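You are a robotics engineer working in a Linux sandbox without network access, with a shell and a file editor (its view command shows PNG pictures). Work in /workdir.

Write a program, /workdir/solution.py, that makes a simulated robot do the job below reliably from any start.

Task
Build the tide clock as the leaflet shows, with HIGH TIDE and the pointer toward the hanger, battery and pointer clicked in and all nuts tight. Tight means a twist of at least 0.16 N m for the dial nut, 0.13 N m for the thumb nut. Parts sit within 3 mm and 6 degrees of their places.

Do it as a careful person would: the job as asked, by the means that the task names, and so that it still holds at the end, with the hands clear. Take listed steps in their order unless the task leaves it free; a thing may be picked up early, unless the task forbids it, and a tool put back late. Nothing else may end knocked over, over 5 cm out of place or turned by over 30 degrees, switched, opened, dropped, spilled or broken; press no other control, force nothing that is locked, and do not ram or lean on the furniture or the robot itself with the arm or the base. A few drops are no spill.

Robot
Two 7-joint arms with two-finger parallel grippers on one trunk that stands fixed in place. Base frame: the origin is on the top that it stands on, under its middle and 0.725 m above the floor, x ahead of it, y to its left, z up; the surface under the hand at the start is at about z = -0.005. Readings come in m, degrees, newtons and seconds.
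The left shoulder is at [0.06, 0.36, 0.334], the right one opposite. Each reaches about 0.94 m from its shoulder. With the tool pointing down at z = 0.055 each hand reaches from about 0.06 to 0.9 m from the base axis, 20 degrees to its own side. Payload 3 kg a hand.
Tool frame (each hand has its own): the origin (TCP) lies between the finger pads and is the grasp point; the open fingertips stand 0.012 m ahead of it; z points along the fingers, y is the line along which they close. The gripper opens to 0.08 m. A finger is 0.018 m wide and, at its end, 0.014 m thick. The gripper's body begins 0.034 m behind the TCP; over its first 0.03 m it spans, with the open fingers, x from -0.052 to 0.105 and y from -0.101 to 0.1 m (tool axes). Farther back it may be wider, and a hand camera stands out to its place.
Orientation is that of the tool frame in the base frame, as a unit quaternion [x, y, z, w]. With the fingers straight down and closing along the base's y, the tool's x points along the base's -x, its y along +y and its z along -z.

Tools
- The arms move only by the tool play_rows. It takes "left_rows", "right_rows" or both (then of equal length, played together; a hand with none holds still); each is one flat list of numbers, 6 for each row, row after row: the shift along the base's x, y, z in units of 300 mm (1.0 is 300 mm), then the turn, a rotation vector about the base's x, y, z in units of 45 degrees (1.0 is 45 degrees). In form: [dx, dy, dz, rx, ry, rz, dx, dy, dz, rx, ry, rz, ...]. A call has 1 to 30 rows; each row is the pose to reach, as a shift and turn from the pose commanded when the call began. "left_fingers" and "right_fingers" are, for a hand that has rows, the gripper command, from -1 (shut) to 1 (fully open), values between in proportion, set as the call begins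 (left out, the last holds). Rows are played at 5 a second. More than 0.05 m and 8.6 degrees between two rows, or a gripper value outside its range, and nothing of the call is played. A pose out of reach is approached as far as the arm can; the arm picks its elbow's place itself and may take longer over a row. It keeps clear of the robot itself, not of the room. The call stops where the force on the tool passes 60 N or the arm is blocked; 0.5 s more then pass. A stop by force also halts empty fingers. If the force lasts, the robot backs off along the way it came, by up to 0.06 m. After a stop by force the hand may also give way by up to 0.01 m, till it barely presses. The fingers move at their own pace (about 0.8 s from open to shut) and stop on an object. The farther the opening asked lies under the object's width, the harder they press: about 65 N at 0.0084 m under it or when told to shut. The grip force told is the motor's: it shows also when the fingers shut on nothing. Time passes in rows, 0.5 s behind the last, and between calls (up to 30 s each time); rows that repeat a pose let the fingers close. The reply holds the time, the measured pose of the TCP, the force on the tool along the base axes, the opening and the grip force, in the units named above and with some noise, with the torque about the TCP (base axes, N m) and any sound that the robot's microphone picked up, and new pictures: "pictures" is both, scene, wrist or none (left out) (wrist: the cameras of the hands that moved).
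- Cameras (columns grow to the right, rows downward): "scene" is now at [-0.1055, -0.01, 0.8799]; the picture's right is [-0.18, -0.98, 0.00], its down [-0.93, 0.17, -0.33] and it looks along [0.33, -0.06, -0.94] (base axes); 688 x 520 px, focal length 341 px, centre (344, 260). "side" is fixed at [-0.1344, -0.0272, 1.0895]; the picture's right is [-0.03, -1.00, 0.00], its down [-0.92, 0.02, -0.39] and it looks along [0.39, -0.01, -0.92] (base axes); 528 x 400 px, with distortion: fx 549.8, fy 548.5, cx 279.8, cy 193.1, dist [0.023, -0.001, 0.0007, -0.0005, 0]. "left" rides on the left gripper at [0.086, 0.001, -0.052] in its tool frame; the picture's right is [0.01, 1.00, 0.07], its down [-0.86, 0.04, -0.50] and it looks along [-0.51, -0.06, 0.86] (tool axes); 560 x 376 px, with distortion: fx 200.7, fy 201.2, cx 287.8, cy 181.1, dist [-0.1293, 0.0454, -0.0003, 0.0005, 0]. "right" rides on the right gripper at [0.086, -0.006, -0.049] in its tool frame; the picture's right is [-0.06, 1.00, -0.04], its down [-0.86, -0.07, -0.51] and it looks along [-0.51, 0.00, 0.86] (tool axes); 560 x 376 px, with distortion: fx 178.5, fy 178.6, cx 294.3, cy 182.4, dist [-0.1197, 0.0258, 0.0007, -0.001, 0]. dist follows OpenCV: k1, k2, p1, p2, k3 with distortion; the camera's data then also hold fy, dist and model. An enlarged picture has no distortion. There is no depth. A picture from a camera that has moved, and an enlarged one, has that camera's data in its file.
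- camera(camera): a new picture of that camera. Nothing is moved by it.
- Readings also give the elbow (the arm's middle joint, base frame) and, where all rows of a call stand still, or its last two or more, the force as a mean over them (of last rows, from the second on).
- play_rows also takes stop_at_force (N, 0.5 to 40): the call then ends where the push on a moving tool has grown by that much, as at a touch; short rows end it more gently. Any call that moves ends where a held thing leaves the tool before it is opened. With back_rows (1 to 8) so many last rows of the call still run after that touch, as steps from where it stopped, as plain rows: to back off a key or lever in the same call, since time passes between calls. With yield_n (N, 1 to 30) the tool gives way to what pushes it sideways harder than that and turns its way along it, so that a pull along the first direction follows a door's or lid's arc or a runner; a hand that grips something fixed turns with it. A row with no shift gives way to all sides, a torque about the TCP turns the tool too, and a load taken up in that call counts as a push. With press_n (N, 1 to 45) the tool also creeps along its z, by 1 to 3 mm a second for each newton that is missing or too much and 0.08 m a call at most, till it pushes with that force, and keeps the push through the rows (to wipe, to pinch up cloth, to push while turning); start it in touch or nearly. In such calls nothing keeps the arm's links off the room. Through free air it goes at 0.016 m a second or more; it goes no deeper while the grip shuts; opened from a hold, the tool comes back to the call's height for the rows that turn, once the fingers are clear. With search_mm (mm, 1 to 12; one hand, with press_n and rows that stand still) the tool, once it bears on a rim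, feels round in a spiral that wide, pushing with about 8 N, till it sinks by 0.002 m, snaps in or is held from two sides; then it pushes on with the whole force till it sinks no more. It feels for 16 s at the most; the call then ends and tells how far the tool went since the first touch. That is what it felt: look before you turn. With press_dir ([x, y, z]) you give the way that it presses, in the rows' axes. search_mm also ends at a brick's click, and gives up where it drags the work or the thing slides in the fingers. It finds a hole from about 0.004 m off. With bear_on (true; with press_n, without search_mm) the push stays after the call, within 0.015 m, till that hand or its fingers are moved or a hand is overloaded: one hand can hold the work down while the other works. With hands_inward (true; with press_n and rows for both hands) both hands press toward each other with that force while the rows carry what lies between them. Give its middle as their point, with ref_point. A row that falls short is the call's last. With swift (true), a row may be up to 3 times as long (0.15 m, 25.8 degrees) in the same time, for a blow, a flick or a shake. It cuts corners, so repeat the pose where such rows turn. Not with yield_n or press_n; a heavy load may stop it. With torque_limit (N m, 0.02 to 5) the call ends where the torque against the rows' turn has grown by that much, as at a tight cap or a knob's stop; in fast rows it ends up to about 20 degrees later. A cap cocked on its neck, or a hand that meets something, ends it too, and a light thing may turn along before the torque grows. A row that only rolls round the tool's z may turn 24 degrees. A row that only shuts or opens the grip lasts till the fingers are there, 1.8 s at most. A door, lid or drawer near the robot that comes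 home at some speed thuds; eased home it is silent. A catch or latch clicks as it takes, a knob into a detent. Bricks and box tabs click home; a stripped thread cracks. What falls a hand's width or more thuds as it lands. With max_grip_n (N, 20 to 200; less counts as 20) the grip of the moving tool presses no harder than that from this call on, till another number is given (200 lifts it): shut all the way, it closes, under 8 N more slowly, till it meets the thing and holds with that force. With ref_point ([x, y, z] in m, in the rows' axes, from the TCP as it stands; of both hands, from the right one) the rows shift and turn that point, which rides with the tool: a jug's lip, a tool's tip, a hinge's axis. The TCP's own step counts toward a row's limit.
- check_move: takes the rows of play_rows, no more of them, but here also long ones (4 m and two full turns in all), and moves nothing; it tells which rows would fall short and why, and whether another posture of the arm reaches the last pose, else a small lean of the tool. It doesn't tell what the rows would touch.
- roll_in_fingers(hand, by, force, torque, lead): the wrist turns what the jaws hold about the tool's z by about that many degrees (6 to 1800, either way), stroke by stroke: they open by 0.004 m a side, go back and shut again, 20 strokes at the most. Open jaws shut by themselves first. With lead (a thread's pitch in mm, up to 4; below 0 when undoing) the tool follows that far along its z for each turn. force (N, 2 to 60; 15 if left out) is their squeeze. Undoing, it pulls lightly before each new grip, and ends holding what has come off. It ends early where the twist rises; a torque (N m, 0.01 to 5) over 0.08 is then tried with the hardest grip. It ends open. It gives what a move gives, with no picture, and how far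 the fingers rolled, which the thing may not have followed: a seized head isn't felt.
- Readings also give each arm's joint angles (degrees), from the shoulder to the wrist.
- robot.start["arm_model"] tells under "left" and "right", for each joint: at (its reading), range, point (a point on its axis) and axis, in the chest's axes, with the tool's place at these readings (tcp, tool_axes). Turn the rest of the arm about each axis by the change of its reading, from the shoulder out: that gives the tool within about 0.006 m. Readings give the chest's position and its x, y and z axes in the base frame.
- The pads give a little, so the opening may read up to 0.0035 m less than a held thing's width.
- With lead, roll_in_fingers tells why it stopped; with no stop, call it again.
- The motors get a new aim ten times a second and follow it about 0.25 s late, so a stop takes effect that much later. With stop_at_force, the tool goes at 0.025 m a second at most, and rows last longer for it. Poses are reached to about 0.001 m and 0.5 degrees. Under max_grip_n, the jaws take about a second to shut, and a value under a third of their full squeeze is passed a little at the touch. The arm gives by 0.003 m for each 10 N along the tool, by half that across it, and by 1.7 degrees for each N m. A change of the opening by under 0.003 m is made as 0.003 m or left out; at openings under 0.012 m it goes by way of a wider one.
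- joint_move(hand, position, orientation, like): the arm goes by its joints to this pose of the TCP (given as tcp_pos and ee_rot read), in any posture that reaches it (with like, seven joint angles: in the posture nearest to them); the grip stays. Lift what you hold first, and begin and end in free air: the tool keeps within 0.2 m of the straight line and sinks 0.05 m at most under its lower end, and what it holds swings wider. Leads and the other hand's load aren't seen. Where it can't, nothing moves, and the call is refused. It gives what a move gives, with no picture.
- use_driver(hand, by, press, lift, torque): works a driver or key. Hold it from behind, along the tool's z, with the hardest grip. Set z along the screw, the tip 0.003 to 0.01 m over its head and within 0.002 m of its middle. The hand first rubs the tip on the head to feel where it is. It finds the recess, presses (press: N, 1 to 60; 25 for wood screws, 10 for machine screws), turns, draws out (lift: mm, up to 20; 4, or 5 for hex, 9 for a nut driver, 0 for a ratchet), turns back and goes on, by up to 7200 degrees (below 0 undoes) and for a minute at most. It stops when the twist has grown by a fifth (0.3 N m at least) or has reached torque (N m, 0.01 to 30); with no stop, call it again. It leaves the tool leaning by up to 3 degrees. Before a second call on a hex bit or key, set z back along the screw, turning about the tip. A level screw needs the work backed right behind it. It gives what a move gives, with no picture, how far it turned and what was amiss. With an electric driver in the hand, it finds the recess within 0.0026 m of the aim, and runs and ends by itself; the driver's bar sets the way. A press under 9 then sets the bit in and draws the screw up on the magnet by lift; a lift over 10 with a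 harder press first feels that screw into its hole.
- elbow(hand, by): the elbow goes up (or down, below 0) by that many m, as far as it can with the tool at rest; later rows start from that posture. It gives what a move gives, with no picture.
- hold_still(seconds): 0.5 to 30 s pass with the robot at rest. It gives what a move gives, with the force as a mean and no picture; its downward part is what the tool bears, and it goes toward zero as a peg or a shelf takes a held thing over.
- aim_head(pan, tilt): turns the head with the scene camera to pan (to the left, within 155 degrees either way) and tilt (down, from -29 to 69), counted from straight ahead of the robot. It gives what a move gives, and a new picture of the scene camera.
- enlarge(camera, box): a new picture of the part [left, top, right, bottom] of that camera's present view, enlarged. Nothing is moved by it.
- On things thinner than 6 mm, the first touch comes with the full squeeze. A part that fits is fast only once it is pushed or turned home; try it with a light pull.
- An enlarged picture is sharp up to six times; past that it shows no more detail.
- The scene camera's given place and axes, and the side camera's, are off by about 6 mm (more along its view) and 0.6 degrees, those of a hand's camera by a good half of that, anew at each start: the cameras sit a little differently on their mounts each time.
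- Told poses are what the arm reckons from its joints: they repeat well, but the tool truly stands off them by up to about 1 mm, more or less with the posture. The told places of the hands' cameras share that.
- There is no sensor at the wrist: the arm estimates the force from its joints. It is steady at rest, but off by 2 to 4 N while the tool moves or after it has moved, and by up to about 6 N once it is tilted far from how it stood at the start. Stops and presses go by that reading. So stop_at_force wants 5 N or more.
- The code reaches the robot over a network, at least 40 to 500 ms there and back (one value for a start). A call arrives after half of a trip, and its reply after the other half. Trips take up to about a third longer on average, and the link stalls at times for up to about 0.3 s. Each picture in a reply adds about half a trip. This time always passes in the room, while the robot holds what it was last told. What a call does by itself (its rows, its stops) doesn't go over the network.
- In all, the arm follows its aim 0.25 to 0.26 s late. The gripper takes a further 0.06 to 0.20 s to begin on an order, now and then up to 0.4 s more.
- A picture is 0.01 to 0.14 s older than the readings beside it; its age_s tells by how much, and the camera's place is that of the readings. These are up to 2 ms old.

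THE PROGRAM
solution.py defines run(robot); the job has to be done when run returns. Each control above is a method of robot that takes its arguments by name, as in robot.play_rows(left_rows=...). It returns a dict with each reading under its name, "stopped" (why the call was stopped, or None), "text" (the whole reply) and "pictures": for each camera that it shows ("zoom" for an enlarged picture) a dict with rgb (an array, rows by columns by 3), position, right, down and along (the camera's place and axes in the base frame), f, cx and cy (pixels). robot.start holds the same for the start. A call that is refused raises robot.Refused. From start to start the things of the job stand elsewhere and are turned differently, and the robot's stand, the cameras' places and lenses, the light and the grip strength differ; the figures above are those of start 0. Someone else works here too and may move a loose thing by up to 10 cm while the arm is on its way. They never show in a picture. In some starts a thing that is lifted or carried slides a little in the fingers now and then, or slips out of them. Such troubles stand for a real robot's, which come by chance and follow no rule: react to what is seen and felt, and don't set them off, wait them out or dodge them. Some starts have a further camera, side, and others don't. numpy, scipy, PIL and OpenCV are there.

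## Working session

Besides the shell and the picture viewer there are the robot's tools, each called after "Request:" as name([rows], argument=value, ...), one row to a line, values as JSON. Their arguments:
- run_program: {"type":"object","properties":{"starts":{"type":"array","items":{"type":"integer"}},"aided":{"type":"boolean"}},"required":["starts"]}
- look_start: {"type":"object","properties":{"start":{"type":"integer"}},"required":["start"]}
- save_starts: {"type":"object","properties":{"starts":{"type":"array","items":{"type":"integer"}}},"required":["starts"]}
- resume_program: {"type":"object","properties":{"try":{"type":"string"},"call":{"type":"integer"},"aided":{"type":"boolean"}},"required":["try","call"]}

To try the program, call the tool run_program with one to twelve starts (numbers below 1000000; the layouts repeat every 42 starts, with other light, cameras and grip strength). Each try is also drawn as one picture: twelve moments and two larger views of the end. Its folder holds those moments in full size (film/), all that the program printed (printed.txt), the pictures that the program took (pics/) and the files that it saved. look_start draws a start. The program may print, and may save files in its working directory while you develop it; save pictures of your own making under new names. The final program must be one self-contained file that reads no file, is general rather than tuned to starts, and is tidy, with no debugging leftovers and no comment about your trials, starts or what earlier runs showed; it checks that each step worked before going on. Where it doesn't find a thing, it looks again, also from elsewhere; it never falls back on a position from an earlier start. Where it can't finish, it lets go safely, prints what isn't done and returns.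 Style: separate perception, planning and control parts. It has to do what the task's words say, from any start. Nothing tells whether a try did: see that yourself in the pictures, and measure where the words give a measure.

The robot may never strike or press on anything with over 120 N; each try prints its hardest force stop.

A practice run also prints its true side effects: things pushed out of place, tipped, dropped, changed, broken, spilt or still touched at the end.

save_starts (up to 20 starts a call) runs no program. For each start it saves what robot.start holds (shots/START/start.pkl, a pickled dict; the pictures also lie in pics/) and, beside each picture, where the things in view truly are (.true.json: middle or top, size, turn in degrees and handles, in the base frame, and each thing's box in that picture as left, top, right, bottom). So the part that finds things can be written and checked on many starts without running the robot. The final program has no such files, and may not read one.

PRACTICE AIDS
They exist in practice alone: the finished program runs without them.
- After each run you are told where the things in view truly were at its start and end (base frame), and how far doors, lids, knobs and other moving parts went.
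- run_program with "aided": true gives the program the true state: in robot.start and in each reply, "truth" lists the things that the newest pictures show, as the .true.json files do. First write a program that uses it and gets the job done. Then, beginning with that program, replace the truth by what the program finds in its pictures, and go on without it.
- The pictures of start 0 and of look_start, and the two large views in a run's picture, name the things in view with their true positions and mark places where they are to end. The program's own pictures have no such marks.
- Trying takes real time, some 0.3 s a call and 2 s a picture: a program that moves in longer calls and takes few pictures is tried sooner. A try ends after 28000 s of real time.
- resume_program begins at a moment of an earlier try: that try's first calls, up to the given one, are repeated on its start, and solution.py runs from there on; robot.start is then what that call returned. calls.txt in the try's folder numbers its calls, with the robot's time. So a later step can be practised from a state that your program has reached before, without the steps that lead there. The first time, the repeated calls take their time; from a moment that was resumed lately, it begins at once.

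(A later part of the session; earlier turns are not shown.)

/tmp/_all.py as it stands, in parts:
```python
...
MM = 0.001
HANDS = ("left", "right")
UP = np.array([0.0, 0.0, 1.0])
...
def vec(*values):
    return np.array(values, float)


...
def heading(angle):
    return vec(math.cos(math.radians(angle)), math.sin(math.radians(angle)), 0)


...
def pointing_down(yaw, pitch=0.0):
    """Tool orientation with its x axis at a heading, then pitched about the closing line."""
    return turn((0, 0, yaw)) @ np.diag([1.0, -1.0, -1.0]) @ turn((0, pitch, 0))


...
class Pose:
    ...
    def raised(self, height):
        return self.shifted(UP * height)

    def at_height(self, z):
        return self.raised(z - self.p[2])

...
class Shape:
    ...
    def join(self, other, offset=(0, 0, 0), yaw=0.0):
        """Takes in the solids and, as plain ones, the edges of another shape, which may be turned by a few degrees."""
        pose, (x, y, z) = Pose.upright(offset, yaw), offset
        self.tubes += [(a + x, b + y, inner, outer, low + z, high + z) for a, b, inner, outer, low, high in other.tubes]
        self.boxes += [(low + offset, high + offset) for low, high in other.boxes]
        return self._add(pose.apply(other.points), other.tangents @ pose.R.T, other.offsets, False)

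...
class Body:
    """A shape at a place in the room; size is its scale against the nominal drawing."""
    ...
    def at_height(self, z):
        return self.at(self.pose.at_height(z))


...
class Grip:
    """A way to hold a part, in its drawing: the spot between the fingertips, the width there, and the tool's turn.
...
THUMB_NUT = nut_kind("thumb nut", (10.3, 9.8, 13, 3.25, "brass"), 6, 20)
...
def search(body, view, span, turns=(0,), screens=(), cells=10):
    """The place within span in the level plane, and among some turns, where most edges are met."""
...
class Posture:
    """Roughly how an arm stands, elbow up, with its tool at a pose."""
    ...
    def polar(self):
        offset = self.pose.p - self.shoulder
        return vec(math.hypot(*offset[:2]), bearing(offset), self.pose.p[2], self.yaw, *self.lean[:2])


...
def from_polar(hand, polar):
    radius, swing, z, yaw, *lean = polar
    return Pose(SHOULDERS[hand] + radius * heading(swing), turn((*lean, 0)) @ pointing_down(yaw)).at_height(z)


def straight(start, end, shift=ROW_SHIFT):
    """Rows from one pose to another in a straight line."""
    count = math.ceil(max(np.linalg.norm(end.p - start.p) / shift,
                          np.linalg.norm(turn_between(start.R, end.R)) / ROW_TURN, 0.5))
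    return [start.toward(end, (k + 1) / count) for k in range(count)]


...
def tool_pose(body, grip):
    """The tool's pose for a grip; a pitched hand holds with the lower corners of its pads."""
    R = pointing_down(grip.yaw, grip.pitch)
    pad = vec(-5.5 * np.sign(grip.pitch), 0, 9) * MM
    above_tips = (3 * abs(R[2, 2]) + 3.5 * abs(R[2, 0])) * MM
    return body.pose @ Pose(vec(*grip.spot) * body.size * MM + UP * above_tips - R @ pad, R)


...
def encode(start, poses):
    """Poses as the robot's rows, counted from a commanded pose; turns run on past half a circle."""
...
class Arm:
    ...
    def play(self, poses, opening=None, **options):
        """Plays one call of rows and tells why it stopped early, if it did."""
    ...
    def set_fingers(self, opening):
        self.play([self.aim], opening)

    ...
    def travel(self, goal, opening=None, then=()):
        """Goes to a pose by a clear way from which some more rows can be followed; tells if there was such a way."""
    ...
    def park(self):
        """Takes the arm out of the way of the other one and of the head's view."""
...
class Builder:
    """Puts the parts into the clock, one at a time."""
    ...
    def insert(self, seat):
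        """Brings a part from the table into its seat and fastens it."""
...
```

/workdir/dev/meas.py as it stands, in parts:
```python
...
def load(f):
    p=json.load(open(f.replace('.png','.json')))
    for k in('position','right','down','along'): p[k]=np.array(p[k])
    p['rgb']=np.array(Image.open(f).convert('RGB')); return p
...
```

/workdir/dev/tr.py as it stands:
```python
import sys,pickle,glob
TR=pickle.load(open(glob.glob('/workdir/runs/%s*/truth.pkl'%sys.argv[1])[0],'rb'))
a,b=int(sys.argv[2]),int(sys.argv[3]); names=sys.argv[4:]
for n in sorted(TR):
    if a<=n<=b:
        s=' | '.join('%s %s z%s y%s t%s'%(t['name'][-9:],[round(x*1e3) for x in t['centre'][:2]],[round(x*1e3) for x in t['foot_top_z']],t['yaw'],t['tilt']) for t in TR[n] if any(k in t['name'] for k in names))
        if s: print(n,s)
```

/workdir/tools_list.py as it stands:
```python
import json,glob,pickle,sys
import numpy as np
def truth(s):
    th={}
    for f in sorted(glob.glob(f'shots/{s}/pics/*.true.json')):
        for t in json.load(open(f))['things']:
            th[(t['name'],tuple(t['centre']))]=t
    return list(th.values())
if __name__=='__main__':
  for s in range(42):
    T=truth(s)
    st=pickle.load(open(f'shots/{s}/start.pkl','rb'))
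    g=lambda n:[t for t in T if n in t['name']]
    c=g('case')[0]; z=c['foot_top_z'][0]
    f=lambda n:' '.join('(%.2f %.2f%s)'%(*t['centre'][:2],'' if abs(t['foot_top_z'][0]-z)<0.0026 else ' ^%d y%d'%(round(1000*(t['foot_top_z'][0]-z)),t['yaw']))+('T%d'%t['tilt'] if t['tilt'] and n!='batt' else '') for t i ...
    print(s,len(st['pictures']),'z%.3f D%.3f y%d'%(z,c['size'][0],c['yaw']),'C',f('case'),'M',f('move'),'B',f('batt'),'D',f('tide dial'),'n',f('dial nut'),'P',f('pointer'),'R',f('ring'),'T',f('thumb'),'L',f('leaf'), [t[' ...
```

```bash
cd /workdir; cat dev/x_probe3.py; cat build.py; grep -l "probe" -r runs/*/printed.txt | head; ls runs | grep -v "^03[1678]" | tr '\n' ' '; W=260 ./lf 038_start39 330 430 | grep -v "joint\| r [0-9]\| l [0-9]" | cut -c1-230 | awk '{k=$0; sub(/^[0-9]+ +[0-9]+/,"",k); gsub(/row [0-9, ]+/,"",k); if(k!=p) print; p=k}' | head -50
```

```text
def run(robot):
    B=Builder(robot)
    for a in B.arms.values(): a.play(straight(a.aim, a.aim.at_height(max(a.aim.p[2], 0.36))))
    for a in B.arms.values(): a.park()
    robot.aim_head(pan=0,tilt=69)
    arm=B.arms['left']; p=vec(.45,.36,.09)
    for yaw,pitch,roll in ((180,0,0),(180,48,0),(180,56,0),(180,64,0),(180,72,0),(180,-22,0),(180,-30,0),(180,0,18),(180,0,26),(180,48,18)):
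        R=pointing_down(yaw,pitch)@turn((roll,0,0)); p[0]=.3 if pitch>40 else .47
        assert arm.travel(Pose(p,R),0.028); arm.feel_down(-0.01)
        z=arm.pose.p[2]; print(pitch,roll,'tcp %.1f'%(z*1e3),'tips %.1f'%(arm.pose.apply(finger_skin(28))[:,2].min()*1e3),'palm %.1f'%(arm.pose.apply(PALM_SKIN)[:,2].min()*1e3))
        arm.go(Pose(p,R))
    arm.travel(Pose(vec(.25,.0,.45),pointing_down(90)@turn((0,0,0))),0.028)
    o=B.arms['right']
    arm.travel(Pose(vec(.3,.05,.45),pointing_down(180)),0.028)
    arm.follow(straight(arm.aim,arm.aim.nudged(vec(0,0,0,-80,0,0))))
    robot.enlarge(camera='scene',box=[130,0,130+344,260])
import glob,sys
s=''.join(open(f).read() for f in sorted(glob.glob('/workdir/src/*.py')))
for f in sys.argv[1:]: s+=open(f).read()
open('/workdir/solution.py','w').write(s.rstrip()+'\n'); compile(s,'solution.py','exec')
004_start2 005_start2 006_start6 008_start6 009_start2 010_start2 011_start2 012_start2 013_start2 014_start2 015_start2 016_start2 017_start2 018_start2 019_start2 020_start2 021_start4 022_start0 022_start1 022_start23 022_start26 022_start32 022_start5 023_start7 024_start2 025_start11 025_start12 025_start2 025_start3 026_start11 026_start2 026_start3 027_start11 027_start12 027_start2 027_start3 028_start11 028_start12 028_start2 028_start3 029_start2 030_start11 030_start12 030_start2 030_start3 030_start4 030_start5 030_start8 030_start9 032_start10 033_start10 034_start10 035_start0 035_start10 035_start13 035_start21 035_start22 035_start26 035_start28 035_start32 035_start39 035_start40 330  336   . check right right : row 22, 23, 24, 25, 26, 27, 28 (row 22: meet the robot's body; short by 0.005 m and 0.0 degrees; no clear posture reaches the last pose from here; it does with the tool turned by [-8.0, -2.0, 12.0]
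331  336   . check right right : row 16, 17, 18, 19, 20, 21, 22 (row 16: meet the robot's body; short by 0.03 m and 0.0 degrees; no clear posture reaches the last pose from here; it does with the tool turned by [-8.0, -2.0, 12.0] 
332  336   . check right right : row 21, 22, 23, 24, 25, 26, 27 (row 21: meet the robot's body; short by 0.008 m and 1.0 degrees; no clear posture reaches the last pose from here; it does with the tool turned by [-8.0, -2.0, 12.0]
333  336   . check right right : row 24, 25, 26, 27, 28, 29 (row 24: meet the robot's body; short by 0.004 m and 0.0 degrees; no clear posture reaches the last pose from here; it does with the tool turned by [-8.0, -2.0, 12.0] deg
334  336   . check right right : row 14, 15, 16, 17, 18, 19, 20, 21 (row 14: meet the robot's body; short by 0.031 m and 0.0 degrees; no clear posture reaches the last pose from here; it does with the tool turned by [-8.0, -2.0, 1
335  336   . check right right : row 14, 15, 16, 17, 18, 19, 20 (row 14: meet the robot's body; short by 0.009 m and 1.0 degrees; no clear posture reaches the last pose from here; it does with the tool turned by [-9.0, -3.0, 12.0]
336  336   . check right right : row 22, 23, 24, 25, 26, 27, 28 (row 22: meet the robot's body; short by 0.005 m and 0.0 degrees; no clear posture reaches the last pose from here; it does with the tool turned by [-9.0, -3.0, 12.0]
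337  336   . check right right : row 16, 17, 18, 19, 20, 21, 22 (row 16: meet the robot's body; short by 0.032 m and 0.0 degrees; no clear posture reaches the last pose from here; it does with the tool turned by [-9.0, -3.0, 12.0]
338  336   . check right right : row 21, 22, 23, 24, 25, 26, 27 (row 21: meet the robot's body; short by 0.009 m and 1.0 degrees; no clear posture reaches the last pose from here; it does with the tool turned by [-9.0, -3.0, 12.0]
339  336   . check right right : row 24, 25, 26, 27, 28, 29, 30 (row 24: meet the robot's body; short by 0.004 m and 0.0 degrees; no clear posture reaches the last pose from here; it does with the tool turned by [-9.0, -3.0, 12.0]
340  336   . check right right : row 22, 23, 24, 25, 26, 27, 28, 29 (row 22: meet the robot's body; short by 0.031 m and 0.0 degrees; no clear posture reaches the last pose from here; it does with the tool turned by [-9.0, -3.0, 1
341  336   . check left ok
342  336   move left table [0 0 6] 15 pitch -10 cost0.25
342  336 >> take  thumb nut   real427
343  336   . check left ok
348  351   triangulate thumb nut [215.6 -307.0 -3.3] yaw0.0 d [0.0 0.1 -0.1] sc0.63 n179 ERR[0.6 0.0 0.7]
348  351   triangulate thumb nut [215.6 -306.9 -3.3] yaw0.0 d [0.0 0.1 0.0] sc0.79 n90 ERR[0.6 0.1 0.7]
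352  357 >> set_down    real440
353  357   . check left ok
361  375 >> choose battery battery  real463
362  375   . check left left : row 16, 17, 18, 19, 20, 21, 22 (row 16: meet the robot's body; short by 0.005 m and 1.0 degrees; no clear posture reaches the last pose from here; it does with the tool turned by [-8.0, -2.0, 12.0] d
363  375   . check left left : row 24, 25, 26, 27, 28, 29 (row 24: meet the robot's body; short by 0.004 m and 0.0 degrees; no clear posture reaches the last pose from here; it does with the tool turned by [-8.0, -2.0, 12.0] degre
364  375   . check left left : row 19, 20, 21, 22, 23, 24, 25, 26 (row 19: meet the robot's body; short by 0.031 m and 0.0 degrees; no clear posture reaches the last pose from here; it does with the tool turned by [-8.0, -2.0, 12.
365  375   . check left left : row 24, 25, 26, 27, 28, 29 (row 24: meet the robot's body; short by 0.006 m and 0.0 degrees; no clear posture reaches the last pose from here; it does with the tool turned by [-8.0, -2.0, 12.0] degre
366  375   . check left left : row 16, 17, 18, 19, 20, 21, 22 (row 16: meet the robot's body; short by 0.006 m and 1.0 degrees; no clear posture reaches the last pose from here; it does with the tool turned by [-18.0, -5.0, 23.0] 
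367  375   . check left left : row 24, 25, 26, 27, 28, 29 (row 24: meet the robot's body; short by 0.005 m and 0.0 degrees; no clear posture reaches the last pose from here; it does with the tool turned by [-18.0, -5.0, 23.0] degr
368  375   . check left left : row 19, 20, 21, 22, 23, 24, 25, 26 (row 19: meet the robot's body; short by 0.031 m and 0.0 degrees; no clear posture reaches the last pose from here; it does with the tool turned by [-18.0, -5.0, 23
369  375   . check left left : row 23, 24, 25, 26, 27, 28, 29 (row 23: meet the robot's body; short by 0.031 m and 0.0 degrees; no clear posture reaches the last pose from here; it does with the tool turned by [-18.0, -5.0, 23.0] 
370  375   . check left left : row 24, 25, 26, 27, 28, 29 (row 24: meet the robot's body; short by 0.006 m and 0.0 degrees; no clear posture reaches the last pose from here; it does with the tool turned by [-18.0, -5.0, 23.0] degr
371  375   . check left ok
376  384   . check right right : row 14, 15, 16, 17, 18, 19, 20 (row 14: meet the robot's body; short by 0.007 m and 1.0 degrees; no clear posture reaches the last pose from here; it does with the tool turned by [-8.0, -2.0, 12.0]
377  384   . check right right : row 22, 23, 24, 25, 26, 27, 28 (row 22: meet the robot's body; short by 0.005 m and 0.0 degrees; no clear posture reaches the last pose from here; it does with the tool turned by [-8.0, -2.0, 12.0]
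378  384   . check right right : row 16, 17, 18, 19, 20, 21, 22 (row 16: meet the robot's body; short by 0.031 m and 0.0 degrees; no clear posture reaches the last pose from here; it does with the tool turned by [-8.0, -2.0, 12.0]
379  384   . check right right : row 21, 22, 23, 24, 25, 26, 27 (row 21: meet the robot's body; short by 0.008 m and 1.0 degrees; no clear posture reaches the last pose from here; it does with the tool turned by [-8.0, -2.0, 12.0]
380  384   . check right right : row 24, 25, 26, 27, 28, 29 (row 24: meet the robot's body; short by 0.004 m and 0.0 degrees; no clear posture reaches the last pose from here; it does with the tool turned by [-8.0, -2.0, 12.0] deg
381  384   . check right right : row 14, 15, 16, 17, 18, 19, 20, 21 (row 14: meet the robot's body; short by 0.031 m and 0.0 degrees; no clear posture reaches the last pose from here; it does with the tool turned by [-8.0, -2.0, 1
382  384   . check right right : row 14, 15, 16, 17, 18, 19, 20 (row 14: meet the robot's body; short by 0.009 m and 1.0 degrees; no clear posture reaches the last pose from here; it does with the tool turned by [-9.0, -3.0, 12.0]
383  384   . check right right : row 22, 23, 24, 25, 26, 27, 28 (row 22: meet the robot's body; short by 0.005 m and 0.0 degrees; no clear posture reaches the last pose from here; it does with the tool turned by [-9.0, -3.0, 12.0]
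384  384   . check right right : row 16, 17, 18, 19, 20, 21, 22 (row 16: meet the robot's body; short by 0.032 m and 0.0 degrees; no clear posture reaches the last pose from here; it does with the tool turned by [-9.0, -3.0, 12.0]
385  384   . check right right : row 21, 22, 23, 24, 25, 26, 27 (row 21: meet the robot's body; short by 0.009 m and 1.0 degrees; no clear posture reaches the last pose from here; it does with the tool turned by [-9.0, -3.0, 12.0]
386  384   . check right right : row 24, 25, 26, 27, 28, 29, 30 (row 24: meet the robot's body; short by 0.004 m and 0.0 degrees; no clear posture reaches the last pose from here; it does with the tool turned by [-9.0, -3.0, 12.0]
387  384   . check right right : row 22, 23, 24, 25, 26, 27, 28, 29 (row 22: meet the robot's body; short by 0.031 m and 0.0 degrees; no clear posture reaches the last pose from here; it does with the tool turned by [-9.0, -3.0, 1
387  384 >> study  battery   real480
388  384   . check right ok
392  395   find_again True battery [130.8 -255.1 -3.2] yaw15.9 sc0.81 ERR[-1.2 -0.1 0.9] y-0.1 truetilt11
393  395   . check right ok
399  406   . check left left : row 23, 24, 25, 26, 27, 28, 29 (row 23: meet the robot's body; short by 0.004 m and 0.0 degrees; no clear posture reaches the last pose from here; it does with the tool turned by [-8.0, -2.0, 12.0] d
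400  406   . check left left : row 24, 25, 26, 27, 28, 29 (row 24: meet the robot's body; short by 0.004 m and 0.0 degrees; no clear posture reaches the last pose from here; it does with the tool turned by [-8.0, -2.0, 12.0] degre
401  406   . check left left : row 23, 24, 25, 26, 27, 28, 29 (row 23: meet the robot's body; short by 0.066 m and 0.0 degrees; no clear posture reaches the last pose from here; it does with the tool turned by [-8.0, -2.0, 12.0] d
402  406   . check left left : row 24, 25, 26, 27, 28, 29 (row 24: meet the robot's body; short by 0.029 m and 0.0 degrees; no clear posture reaches the last pose from here; it does with the tool turned by [-8.0, -2.0, 12.0] degre
```

```bash
cd /workdir; cat > dev/x_probe4.py <<'EOF'
def run(robot):
    import re,pickle
    B=Builder(robot)
    for a in B.arms.values(): a.play(straight(a.aim, a.aim.at_height(max(a.aim.p[2], 0.36))))
    for a in B.arms.values(): a.park()
    out=[]
    axis=vec(.06,-.36,-0.004)
    def probe(arm,poses,tag):
        a,b=Posture(arm.hand,arm.aim).polar(),Posture(arm.hand,poses[0].raised(0.1)).polar()
        way=[from_polar(arm.hand,a+(b-a)*k) for k in (0.34,0.67,1)]
        try: t=robot.check_move(**{arm.hand+'_rows':encode(arm.aim,way+poses)})['text']
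        except robot.Refused as e: t='REF '+str(e)
        m=re.search(r'\(row (\d+): ([^;]*);',t)
        out.append((arm.hand,*tag,int(m[1])-4 if m else len(poses),m[2] if m else t[:40]))
    for hand in HANDS:
        arm=B.arms[hand]
        assert arm.travel(Pose(vec(.28,-.2 if hand=='left' else -.36,.3),pointing_down(120 if hand=='left' else 180)),0.029)
        rs=np.arange(150,96,-2)
        for th in ((0,25,55,90,120) if hand=='left' else (-90,-55,-25,0,25,55,90,120)):
            for psi,pitch in [*itertools.product((0,15,-15,30,-30,45,-45),(48,54,60)),*itertools.product((180,160,200),(-10,-21,-30))]:
                poses=[tool_pose(Body(THUMB_NUT.shape,Pose(axis+r*MM*heading(th))),Grip((0,0,6),20,th+180+psi,pitch=pitch)) for r in rs]
                if Posture(hand,poses[10]).possible: probe(arm,poses,('grip',th,psi,pitch))
        if hand=='left':
            arm.set_fingers(0.0)
            for th in (0,25,55,90,120):
                for z in (0,20,40,60,80,100,120,140,160,180):
                    R=pointing_down(th+180,70)
                    poses=[Pose(axis+UP*z*MM+r*MM*heading(th)-R@vec(0,0,.012),R) for r in np.arange(124,70,-2)]
                    probe(arm,poses,('tip',th,z,0))
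        arm.park()
    pickle.dump(out,open('probe.pkl','wb'))
EOF
python build.py dev/x_probe4.py
```

```text
(no output)
```

Request:
run_program(starts=[10])

```text
start 10: the program ran to its end; ended at 62 s after 382 calls; force stops 0; side effects: none; picture: runs/039_start10/film.png
truly, at the start (base frame, m): wooden clock case middle [0.298, -0.148, 0.031], turned 148.0 degrees; clock movement middle [0.135, 0.171, 0.021], turned -165.0 degrees; tide dial middle [0.407, -0.434, 0.003], turned 0.0 degrees; porthole ring middle [0.402, 0.057, 0.006], turned 148.0 degrees; clock battery middle [0.251, 0.07, 0.004], turned -69.0 degrees; dial nut middle [0.488, -0.117, 0.001], turned 19.0 degrees; clock pointer middle [0.47, -0.177, 0.003], turned 143.0 degrees; thumb nut middle [0.173, -0.359, 0.003], turned 89.0 degrees; thumb nut middle [0.32, -0.316, 0.003], turned -171.0 degrees; leaflet middle [0.637, -0.071, 0.139], turned -88.0 degrees
truly, at the end (base frame, m): wooden clock case middle [0.298, -0.148, 0.031], turned 148.0 degrees; clock movement middle [0.135, 0.171, 0.021], turned -165.0 degrees; tide dial middle [0.407, -0.434, 0.003], turned 0.0 degrees; porthole ring middle [0.402, 0.057, 0.006], turned 148.0 degrees; clock battery middle [0.251, 0.07, 0.004], turned -69.0 degrees; dial nut middle [0.488, -0.117, 0.001], turned 19.0 degrees; clock pointer middle [0.47, -0.177, 0.003], turned 143.0 degrees; thumb nut middle [0.173, -0.359, 0.003], turned 89.0 degrees; thumb nut middle [0.32, -0.316, 0.003], turned -171.0 degrees
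```

```bash
cd /workdir; cat > /tmp/p.py <<'EOF'
import pickle,collections
O=pickle.load(open('runs/039_start10/probe.pkl','rb'))
print(collections.Counter(o[-1] for o in O))
print('tip: least radius ok; z=0..180')
for th in (0,25,55,90,120): print(th,[124-2*(o[5]-1) for o in O if o[1]=='tip' and o[2]==th])
for hand in('left','right'):
    keys=sorted({(o[3],o[4]) for o in O if o[1]=='grip'},key=lambda k:(k[1],k[0]))
    ths=sorted({o[2] for o in O if o[0]==hand and o[1]=='grip'})
    print(hand,ths)
    for k in keys:
        d={o[2]:'%d%s'%(150-2*(o[5]-1),'' if 'body' in o[6] else '*') for o in O if o[0]==hand and o[1]=='grip' and (o[3],o[4])==k}
        print(k,' '.join('%5s'%d.get(t,'-') for t in ths))
EOF
python /tmp/p.py
```

```text
Counter({"the arm would meet the robot's body": 247, 'the arm would meet the other arm': 65, 'joint 2, 4 at its end (1 is at the shoulder)': 20, 'every row is in reach': 11, 'the arm is stretched': 7, 'joint 5 at its end (1 is at the shoulder)': 6, 'joint 2, 5 at its end (1 is at the shoulder)': 1})
tip: least radius ok; z=0..180
0 [128, 128, 126, 126, 126, 126, 126, 104, 130, 130]
25 [78, 84, 106, 106, 106, 106, 106, 106, 100, 72]
55 [78, 86, 106, 106, 106, 106, 106, 106, 100, 72]
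90 [128, 128, 130, 130, 130, 130, 130, 130, 130, 130]
120 [130, 130, 130, 130, 130, 130, 130, 130, 130, 130]
left [0, 25, 55, 90, 120]
(160, -30)   126   128   130   128  158*
(180, -30)   122   126   126  156*  158*
(200, -30)   128   130   130  158*  158*
(160, -21)   138   140   140   138  158*
(180, -21)   134   136   138  156*  158*
(200, -21)   138   140   140  158*  158*
(160, -10)   152   152   152  156*  158*
(180, -10)   148   152   152  158*  158*
(200, -10)   152   152   152  158*  158*
(-45, 48)     -   128   128     -  156*
(-30, 48)     -   130   130     -  156*
(-15, 48)     -   128   130   128  156*
(0, 48)   124   126     -   126  156*
(15, 48)   128   128     -  156*  156*
(30, 48)   128     -   130  156*  156*
(45, 48)     -     -   128  156*  158*
(-45, 54)     -     -   120     -  156*
(-30, 54)     -   118   120     -  156*
(-15, 54)     -   116   118   116  156*
(0, 54)     -   114     -  152*  156*
(15, 54)   116   118     -  156*  156*
(30, 54)   118     -   120  156*  156*
(45, 54)     -     -  152*  156*  158*
(-45, 60)     -     -   112     -  156*
(-30, 60)     -   108   108     -  156*
(-15, 60)     -   104   106     -  156*
(0, 60)     -   102     -  154*  156*
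(15, 60)   104   106     -   154  156*
(30, 60)   106     -  152*  156*  156*
(45, 60)     -     -  152*  156*  158*
right [-90, -55, -25, 0, 25, 55, 90, 120]
(160, -30)   158   158   158   158   156   156   156  158*
(180, -30)   158   158   158   156   156   158  158*  158*
(200, -30)   158   158   156   156   156   158  158*  158*
(160, -21)     -     -     -     -     -     -     -     -
(180, -21)     -     -     -     -     -     -     -     -
(200, -21)     -     -     -     -     -     -     -     -
(160, -10)     -     -     -     -     -     -     -     -
(180, -10)     -     -     -     -     -     -     -     -
(200, -10)     -     -     -     -     -     -     -     -
(-45, 48)   158   158   158   126   128   128   126   122
(-30, 48)   158   158   124   128   130   130   128   158
(-15, 48)   158   158   122   126   128   130   152   158
(0, 48)   158   118   122   124   126   128   158   158
(15, 48)   158   120   124   126   128   152   158   158
(30, 48)   116   120   124   128   130  158*  158*  158*
(45, 48)   114   118   122   152   128  158*  158*  158*
(-45, 54)   158   158   158   118   120   120   118   114
(-30, 54)   158   158   114   116   118   120   118   158
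(-15, 54)   158   106   110   114   116   118   152   158
(0, 54)   158   104   110   112   114   116   158   158
(15, 54)   104   108   112   116   118   118   158   158
(30, 54)   106   110   114   118   118   152  158*  158*
(45, 54)   106   110   114   118   120  158*  158*  158*
(-45, 60)   158   158   104   108   110   112   110   152
(-30, 60)   158   158   102   104   108   108   108   158
(-15, 60)   158   98*   98*   102   104   106   152   158
(0, 60)   158   98*   98*   100   102   104   154   158
(15, 60)   98*   98*   100   104   106   106   158   158
(30, 60)   98*   98*   104   106   108   154  158*   158
(45, 60)   98*   104   108   110   152  158*  158*  158*
```

```bash
cd /workdir; cat > /tmp/p.py <<'EOF'
import sys,collections,math
sys.path.insert(0,'.')
from tools_list import truth
W={'wooden clock case':1,'clock movement':1,'tide dial':1,'porthole ring':1,'clock battery':1,'dial nut':1,'clock pointer':1,'thumb nut':2}
for s in range(42):
    T=truth(s); c=collections.Counter(t['name'] for t in T)
    miss=[k for k in W if c[k]<W[k]]
    near=[(t['name'],[round(v*1e3) for v in t['centre'][:2]],round(1e3*min(math.hypot(t['centre'][0]-.06,abs(t['centre'][1])-.36),math.hypot(*t['centre'][:2])))) for t in T if math.hypot(t['centre'][0]-.06,abs(t['centre'][1])-.36)<.17 or math.hypot(*t['centre'][:2])<.16]
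    if miss or near: print(s,miss,near)
EOF
python /tmp/p.py; ./lg 038_start39 0 345 | grep -v "triang\|find_again\|track\|line_up" | head -60; ls runs/038_start39/*.pkl
```

```text
0 ['dial nut'] [('clock movement', [82, 231], 131), ('thumb nut', [123, 4], 123), ('thumb nut', [66, -208], 152)]
1 [] [('clock movement', [110, -49], 120), ('dial nut', [163, -250], 151)]
3 [] [('dial nut', [163, -256], 146)]
4 [] [('clock movement', [41, 113], 120)]
8 [] [('thumb nut', [159, -7], 159)]
9 [] [('clock battery', [138, 209], 170), ('clock pointer', [155, 12], 155)]
10 [] [('thumb nut', [173, -359], 113)]
13 [] [('dial nut', [151, -272], 127)]
16 [] [('clock movement', [93, 123], 154)]
17 [] [('clock movement', [107, 33], 112)]
18 [] [('clock pointer', [126, 221], 154)]
19 [] [('clock movement', [122, 7], 122), ('clock battery', [75, 93], 119)]
21 [] [('clock movement', [212, 428], 167), ('thumb nut', [79, -2], 79)]
22 ['thumb nut'] [('clock movement', [116, 8], 116)]
23 [] [('clock pointer', [186, -262], 160)]
26 [] [('clock movement', [88, -108], 139), ('clock battery', [126, 8], 126)]
28 [] [('clock movement', [95, -7], 95), ('clock battery', [155, -244], 150), ('thumb nut', [177, -307], 128)]
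29 [] [('clock pointer', [184, -262], 158)]
31 [] [('clock movement', [96, -23], 99), ('dial nut', [164, -485], 163)]
32 ['dial nut'] []
34 [] [('thumb nut', [141, -29], 144)]
35 [] [('dial nut', [86, -215], 147), ('clock pointer', [174, -246], 161)]
36 [] [('clock battery', [170, 260], 149), ('clock pointer', [176, -251], 159)]
37 [] [('dial nut', [212, -404], 158), ('thumb nut', [116, -51], 127), ('thumb nut', [88, -206], 157)]
39 [] [('clock battery', [132, -255], 127), ('thumb nut', [215, -307], 164)]
40 [] [('clock pointer', [-1, -111], 111)]
41 [] [('clock movement', [141, 62], 154), ('dial nut', [120, -10], 120)]
  2    2 >> survey  real1
 18   11   seen case [250.1 -63.6 -5.0] yaw-55.7 sc0.67 ERR[-1.9 -2.4 -1.0] y0.3
 18   11   seen ring [405.6 -270.4 -5.0] yaw83.2 sc0.88 ERR[-1.4 -1.4 -1.0] y0.2
 18   11   seen dial [361.7 210.3 -5.0] yaw173.8 sc0.92 ERR[-2.3 0.3 -1.0] y-0.2
 18   11   seen movement [103.3 183.0 -5.0] yaw-23.4 sc0.73 ERR[-3.4 -0.8 -1.0] y0.6
 18   11   seen battery [128.1 -258.8 -5.0] yaw17.5 sc0.82 ERR[-3.9 -3.8 -0.8] y1.5 truetilt11
 18   11   seen pointer [195.8 127.8 -5.0] yaw7.1 sc0.85 ERR[-3.3 -0.8 -1.0] y0.1
 18   11   seen thumb nut [287.3 -205.9 -5.0] yaw0.0 sc0.94 ERR[-2.7 -2.9 -1.0]
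 18   11   seen thumb nut [213.2 -310.9 -5.0] yaw0.0 sc0.94 ERR[-1.8 -3.9 -1.0]
 18   11   seen dial nut [296.5 101.1 -5.0] yaw0.0 sc0.89 ERR[-2.5 -0.9 -1.0]
 18   11   seen rest [199.3 242.7 -5.0] yaw94.6 sc0.80 
 18   11 >> fit_part movement  real70
 18   11 >> choose movement movement  real70
 18   11 >> calibrate   real76
 18   11 >> study  case     real76
 21   36 >> study  case     real95
 24   42 >> study  case     real102
 27   48 >> study  case     real110
 37   66   calib right [-2.6 -2.9 -4.5] [ 0.39 -0.1   0.16] size1.0257 level-3.6 ['0.89', '0.90', '0.87', '0.90', '0.89', '0.89', '0.90', '0.89'] ERR[0.1 -0.5 0.4] y-0.3
 39   66 >> study  movement    real131
 87   72   move right table [ 0  0 28] 330 pitch -21 cost0.53
 87   72 >> take  movement   real155
 95   93 >> set_down    real164
103  109 >> choose movement movement  real180
105  109 >> study  movement    real181
110  114   move right clock [ 0  0 28] 75 pitch 0.0 cost0.24
110  114 >> take  movement   real186
118  126 >> bring_over  movement  real194
122  128 >> lower_into  movement  real198
127  138   landed at 6.64 off [-0.2 -0.0 0.7]
130  141 >> study  case   real212
135  142   inspect movement [251.8 -61.3 2.9] yaw-56.1 d [-0.1 -0.1 0.4] sc0.69 n195 ERR[-0.6 0.4 -0.1] y-0.1
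135  142 >> fit_part battery  real216
135  142 >> choose battery battery  real216
144  156 >> calibrate   real224
144  156 >> study  case     real224
148  161 >> study  case     real231
151  168 >> study  case     real242
154  176 >> study  case     real250
164  196   calib left [-1.7 -4.2 -4.0] [-0.02 -0.23 -0.28] size1.0252 level-3.2 ['0.79', '0.82', '0.77', '0.73', '0.77', '0.79', '0.82', '0.80'] ERR[0.4 -0.3 0.8] y0.1
166  196 >> study  battery    real270
192  221 >> study  battery    real291
223  235 >> study  thumb nut    real317
259  260   move left table [0 0 6] 30 pitch 0 cost0.00
259  260 >> take  thumb nut   real344
268  280 >> set_down    real355
277  299 >> choose battery battery  real373
307  308 >> study  thumb nut    real394
342  336   move left table [0 0 6] 15 pitch -10 cost0.25
342  336 >> take  thumb nut   real427
runs/038_start39/state_135.pkl
runs/038_start39/state_18.pkl
runs/038_start39/state_434.pkl
runs/038_start39/state_491.pkl
runs/038_start39/state_559.pkl
runs/038_start39/truth.pkl
```

```bash
cd /workdir; ./lg 038_start68 | grep -v "find_again\|track\|line_up\|seen" | head -40
```

```text
  2    2 >> survey  real2
 17   11 >> fit_part movement  real82
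 17   11 >> choose movement movement  real82
 17   11 >> calibrate   real83
 17   11 >> study  case     real83
 22   38 >> study  case     real99
 27   46 >> study  case     real108
 33   56 >> study  case     real117
 47   80   calib left [0.2 0.4 2.2] [ 0.05 -0.14  0.2 ] size0.9820 level-2.4 ['0.85', '0.87', '0.85', '0.84', '0.86', '0.85', '0.86', '0.87'] ERR[0.0 -0.0 0.6] y0.2
 49   80 >> study  movement    real140
 56   90   move left clock [ 0  0 28] 45 pitch 0.0 cost0.77
 56   90 >> take  movement   real149
 60   96   triangulate movement [92.1 -109.5 -1.8] yaw-113.9 d [-0.0 0.0 0.6] sc0.65 n369 ERR[0.6 0.1 1.2] y0.1
 60   96   triangulate movement [92.1 -109.5 -1.8] yaw-113.9 d [-0.1 0.1 0.0] sc0.76 n192 ERR[0.5 0.1 1.2] y0.1
 64  103 >> bring_over  movement  real159
 69  108 >> lower_into  movement  real165
 74  118   landed at 7.02 off [0.2 0.0 1.0]
 77  121 >> study  case   real180
 82  123   inspect movement [310.0 -115.4 3.9] yaw-32.8 d [-0.1 -0.2 0.4] sc0.62 n197 ERR[-0.1 0.3 0.9] y0.2
 82  123 >> fit_part battery  real186
 82  123 >> choose battery battery  real186
 84  123 >> study  ring    real191
 89  131   move left table [-33.8 -58.5   4.5] 330 pitch 0 cost0.00
 89  131 >> take  ring   real199
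 94  141   triangulate ring [180.3 78.5 -2.4] yaw23.0 d [0.2 -0.1 -0.0] sc0.79 n487 ERR[0.3 0.5 0.6] y0.0
 94  141   triangulate ring [180.3 78.5 -2.4] yaw23.0 d [0.0 -0.0 0.0] sc0.83 n203 ERR[0.3 0.5 0.6] y0.0
 98  148 PRINT Setback: the left hand was stopped on its way up: stopped in row 4 (left hand): the held thing left the tool; the commanded pose is now the measured one
 98  148 >> free_hands  real209
101  151 >> survey  real211
113  162 >> fit_part battery  real236
113  162 >> search_table battery  real236
113  162 >> calibrate   real236
113  162 >> study  case     real236
116  176 >> study  case     real245
119  182 >> study  case     real253
122  190 >> study  case     real261
132  211   calib right [-1.8 0.5 -2.0] [-0.    0.04  0.41] size0.9833 level-2.0 ['0.76', '0.83', '0.76', '0.75', '0.76', '0.76', '0.83', '0.80'] ERR[0.3 -0.1 1.0] y0.0
142  226 >> choose battery battery  real293
142  226 >> study  battery   real294
145  230 PRINT Setback: no hand can get at the battery
```

```bash
cd /workdir; python dev/tr.py 038_start68 0 160 'clock battery' 'porthole ring' | uniq -f1; ./lf 038_start68 94 101; ./lg 038_start68 101 146 | tail -22; cat src/e_spot.py | sed -n 1,140p
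```

```text
1 hole ring [180, 78] z[-3, 16] y23.0 t0 | k battery [126, 8] z[-6, 14] y-21.0 t146
97 hole ring [180, 79] z[-3, 16] y23.0 t0 | k battery [126, 8] z[-6, 14] y-21.0 t146
98 hole ring [181, 76] z[-3, 16] y22.0 t0 | k battery [63, -24] z[-5, 13] y-79.0 t64
99 hole ring [181, 76] z[-3, 16] y22.0 t0 | k battery [57, -25] z[-4, 12] y-80.0 t11
 94  141   triangulate ring [180.3 78.5 -2.4] yaw23.0 d [0.2 -0.1 -0.0] sc0.79 n487 ERR[0.3 0.5 0.6] y0.0
 94  141   triangulate ring [180.3 78.5 -2.4] yaw23.0 d [0.0 -0.0 0.0] sc0.83 n203 ERR[0.3 0.5 0.6] y0.0
 95  143   . l 1 [171.7 13.1 32.1] F [0.1 -1.0 0.7] Tz 0.27 w32.1 
 96  145   . l 8 [172.1 13.1 13.6] F [1.5 0.6 0.8] Tz 0.24 w32.1 
 97  146   . l 1 [172.0 12.8 13.6] F [-0.2 -1.1 1.1] Tz 0.19 w24.4 
 98  148   . l 4 [172.0 13.5 84.5] F [0.8 0.8 -1.2] Tz 0.06 w0.0 stopped in row 4 (left hand): the held thing left the tool
 98  148 PRINT Setback: the left hand was stopped on its way up: stopped in row 4 (left hand): the held thing left the tool
 98  148 >> free_hands  real209
 99  149   . l 1 [171.8 13.4 84.5] F [0.8 -0.3 -1.4] Tz 0.1 w0.0 
100  150   . l 1 [171.8 13.4 84.5] F [0.8 -0.3 -1.4] Tz 0.1 w27.0 
101  151   . l 1 [171.9 13.5 108.3] F [-0.5 -0.6 -0.5] Tz -0.01 w27.0 
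101  151 >> survey  real211
136  219   seen dial nut [673.0 -320.5 -2.0] yaw0.0 sc0.86 ERR[-3.0 -5.5 1.0]
139  221   seen case [311.0 -115.4 -2.0] yaw-33.0 sc0.86 ERR[0.3 -0.1 1.0] y0.0
139  221   seen ring [183.4 79.0 -2.0] yaw20.8 sc0.84 ERR[2.4 3.0 1.0] y-1.2
139  221   seen dial [504.6 -240.3 -2.0] yaw-91.1 sc0.92 ERR[-1.4 -2.3 1.0] y-1.1
139  221   seen pointer [525.7 -408.8 -2.0] yaw147.7 sc0.90 ERR[-3.9 -3.1 1.0] y-1.3
139  221   seen thumb nut [468.9 -454.4 -2.0] yaw0.0 sc0.90 ERR[-5.1 -2.4 1.0]
139  221   seen thumb nut [208.1 -193.2 -2.0] yaw0.0 sc0.89 ERR[-1.9 0.8 1.0]
139  221   seen dial nut [673.0 -320.5 -2.0] yaw0.0 sc0.86 ERR[-3.0 -5.5 1.0]
142  226   seen case [311.0 -115.4 -2.0] yaw-33.0 sc0.86 ERR[0.3 -0.1 1.0] y0.0
142  226   seen ring [183.4 79.0 -2.0] yaw20.8 sc0.84 ERR[2.4 3.0 1.0] y-1.2
142  226   seen dial [504.6 -240.3 -2.0] yaw-91.1 sc0.92 ERR[-1.4 -2.3 1.0] y-1.1
142  226   seen pointer [525.7 -408.8 -2.0] yaw147.7 sc0.90 ERR[-3.9 -3.1 1.0] y-1.3
142  226   seen thumb nut [468.9 -454.4 -2.0] yaw0.0 sc0.90 ERR[-5.1 -2.4 1.0]
142  226   seen thumb nut [208.1 -193.2 -2.0] yaw0.0 sc0.89 ERR[-1.9 0.8 1.0]
142  226   seen dial nut [673.0 -320.5 -2.0] yaw0.0 sc0.86 ERR[-3.0 -5.5 1.0]
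142  226   seen battery [57.3 -24.5 -2.0] yaw-80.3 sc0.81 ERR[0.3 0.5 0.9] y-0.3 truetilt11
142  226   seen rest [63.3 31.5 -2.0] yaw134.1 sc0.63 
142  226 >> choose battery battery  real293
142  226 >> study  battery   real294
145  230   find_again True battery [57.4 -24.8 -2.0] yaw-80.2 sc0.82 ERR[0.4 0.2 0.9] y-0.2 truetilt11
145  230 PRINT Setback: no hand can get at the battery
145  230 >> free_hands  real298
# ======================================================================================
# Perception: finding things by their colours
# ======================================================================================

def tones(rgb):
    """Redness, blueness and brightness, as logarithms so that light and colour cast only add to them."""
    log = np.log(rgb + 8.0)
    return np.stack([log[..., 0] - log[..., 1], log[..., 2] - log[..., 1], log.mean(axis=-1)], axis=-1)


def tint_gap(samples, tone):
    return np.linalg.norm((samples - tone)[..., :2], axis=-1)


def main_tone(samples, seed=None):
    """The commonest tone among samples, or the commonest near a seed."""
    tone = np.median(samples, axis=0) if seed is None else seed
    for reach in (0.15, 0.08, 0.05) if seed is None else (0.08, 0.05):
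        near = tint_gap(samples, tone) < reach
        if near.mean() > 0.08:
            tone = np.median(samples[near], axis=0)
    return tone


@dataclass
class Table:
    """The table top, with x pointing at the wall behind it."""
    pose: Pose
    depth: float
    width: float

    def covers(self, points, margin=0.0):
        local = np.abs(self.pose.local(points))
        return (local[..., 0] < self.depth / 2 - margin) & (local[..., 1] < self.width / 2 - margin)

    def places(self, spacing):
        xs, ys = (np.arange(-side / 2, side / 2, spacing) for side in (self.depth, self.width))
        return self.pose.apply(lattice(xs, ys, 0))


def find_table(view, level):
    """The rectangle of the even colour that lies before the robot."""
    xs, ys = np.arange(-0.45, 1.15, 0.005), np.arange(-1.0, 1.0, 0.005)
    plane = lattice(xs, ys, level).reshape(len(xs), len(ys), 3)
    pixels = view.project(plane)
    seen = tones(cv2.GaussianBlur(view.sample(pixels), (0, 0), 0.8))
    middle = (np.abs(plane[..., 0] - 0.3) < 0.2) & (np.abs(plane[..., 1]) < 0.3)
    tone = main_tone(seen[middle])
    outlines = []
    for tolerance in (0.085, 0.06, 0.04):
        mask = (tint_gap(seen, tone) < tolerance) & (np.abs(seen[..., 2] - tone[2]) < 0.7) & view.shows(pixels)
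        mask = cv2.morphologyEx(mask.astype(np.uint8), cv2.MORPH_OPEN, np.ones((3, 3)))
        labels = cv2.connectedComponents(mask, connectivity=4)[1]
        top = (np.bincount(labels[middle], minlength=labels.max() + 1) > 50)[labels] & (labels > 0)
        centre, sides, angle = cv2.minAreaRect(plane[top][:, :2].astype(np.float32))
        depth, width = sides if abs(wrap(angle, 180)) < 45 else sides[::-1]
        yaw = wrap(angle, 90)
        if depth > width:
            depth, width, yaw = width, depth, wrap(yaw + 90, 180)
        outlines.append(Table(Pose.upright((*centre, level), yaw), depth, width))
    return min(outlines, key=lambda table: math.dist((table.depth, table.width), TABLE_SIZE))


def rising(value, edge, width):
    return np.clip((value - edge) / width + 0.5, 0, 1)


def backdrop(seen, tone):
    """The table's tone all over a picture, following slow changes of the light."""
    small = seen[::4, ::4] - tone.astype(np.float32)
    bare = ((tint_gap(small, 0) < 0.08) & (np.abs(small[..., 2]) < 0.7)).astype(np.float32)
    local = cv2.GaussianBlur(small * bare[..., None], (0, 0), 12) / (cv2.GaussianBlur(bare, (0, 0), 12)[..., None] + 0.03)
    return cv2.resize(local, seen.shape[1::-1]) + tone.astype(np.float32)


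def silhouette(view, body):
    """The pixels that a body covers."""
    mask = np.zeros(view.rgb.shape[:2], np.uint8)
    for chunk in body.shape.chunks:
        corners = body.to_room(chunk)
        if view.pose.local(corners)[:, 2].min() > 0.01:
            cv2.fillConvexPoly(mask, cv2.convexHull(view.project(corners).round().astype(np.int32)), 1)
    return mask


def bare_plates(view, seen):
    """The pixels that show the plates under the arms, which count as table."""
    places = lattice(np.arange(0, 0.16, 0.004), np.arange(-0.5, 0.5, 0.004), 0)
    places = places[(PLATES.distance(places - UP * 0.007) < -0.004) & view.sees(places, [TRUNK])]
    if len(places) < 20:
        return np.zeros(seen.shape[:2], bool)
    samples = tones(view.sample(view.project(places)))
    tone = np.median(samples[samples[:, 2] <= np.median(samples[:, 2])], axis=0)
    spread = int(0.024 * view.pixels_per_metre(places).mean())
    near = cv2.dilate(silhouette(view, PLATES), np.ones((spread, spread), np.uint8)) > 0
    return near & (tint_gap(seen, tone) < 0.12) & (seen[..., 2] < tone[2] + 0.35)


class Colours:
    """How far each pixel of a view is of each named colour, judged against the table's tone."""

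    def __init__(self, view, tone, screens):
        self.view = view
        seen = tones(view.smooth)
        red, blue, light = np.moveaxis(seen - backdrop(seen, tone), -1, 0) * ~bare_plates(view, seen)
        black = rising(-light, 0.95, 0.3)
        glare = rising(view.smooth[..., :2].min(axis=-1), 232, 20) * rising(light, 0.25, 0.2)
        thing = np.max([rising(np.hypot(red, blue), 0.09, 0.08), black, glare], axis=0)
        grey = thing * rising(blue, 0.03, 0.1) * rising(-red, -0.38, 0.1) * rising(red, -0.22, 0.1)
        pale = thing * rising(light, 0.2, 0.2) * rising(blue, -0.03, 0.1) * rising(-red, -0.36, 0.1)
        self.maps = {
            "table": 1 - thing, "warm": rising(red, 0.27, 0.12), "pale": pale,
            "brass": np.maximum(rising(red, 0.1, 0.1) * rising(-blue, 0.12, 0.15) * rising(light, -0.6, 0.4), glare),
            "blue": rising(-red, 0.1, 0.12) * rising(blue, 0.18, 0.12),
            "dark": np.maximum(grey * rising(-light, -0.4, 0.5), black), "bright": rising(light, 0.3, 0.6),
            "cream": pale * rising(red - blue, -0.07, 0.12), "sky": pale * rising(blue - red, 0.07, 0.12),
            "steel": np.maximum(grey * rising(light, -0.3, 0.3), glare),
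        }
        self.hidden = np.pad(np.zeros(red[2:, 2:].shape, np.uint8), 1, constant_values=1)
        self.screens = []
        for body in (*view.screens, *screens):
            self.hide(body)

    def hide(self, body):
        """Leaves out the pixels that a known body covers."""
        if body not in self.view.screens:
            self.screens.append(body)
        self.hidden |= silhouette(self.view, body)

    def match(self, paints, places, yaw, size):
        """How well the paints of a shape agree with the picture at each place, from 0 to 1."""
        rows, columns = self.view.rgb.shape[:2]
        product, in_sight = 1.0, 0.0
        for colour, points in paints:
            pixels = self.view.project(places[:, None] + points @ turn((0, 0, yaw)).T * (size * MM))
            pixels = np.clip(pixels + 0.5, 0, (columns - 1, rows - 1)).astype(int)
            index = pixels[..., 1] * columns + pixels[..., 0]
            share, clear = self.maps[colour.removeprefix("not ")].ravel()[index], self.hidden.ravel()[index] == 0
            share = 1 - share if colour.startswith("not ") else share
            product = product * (((share * clear).sum(axis=1) + 0.01) / (clear.sum(axis=1) + 0.03) * 0.98 + 0.02)
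```

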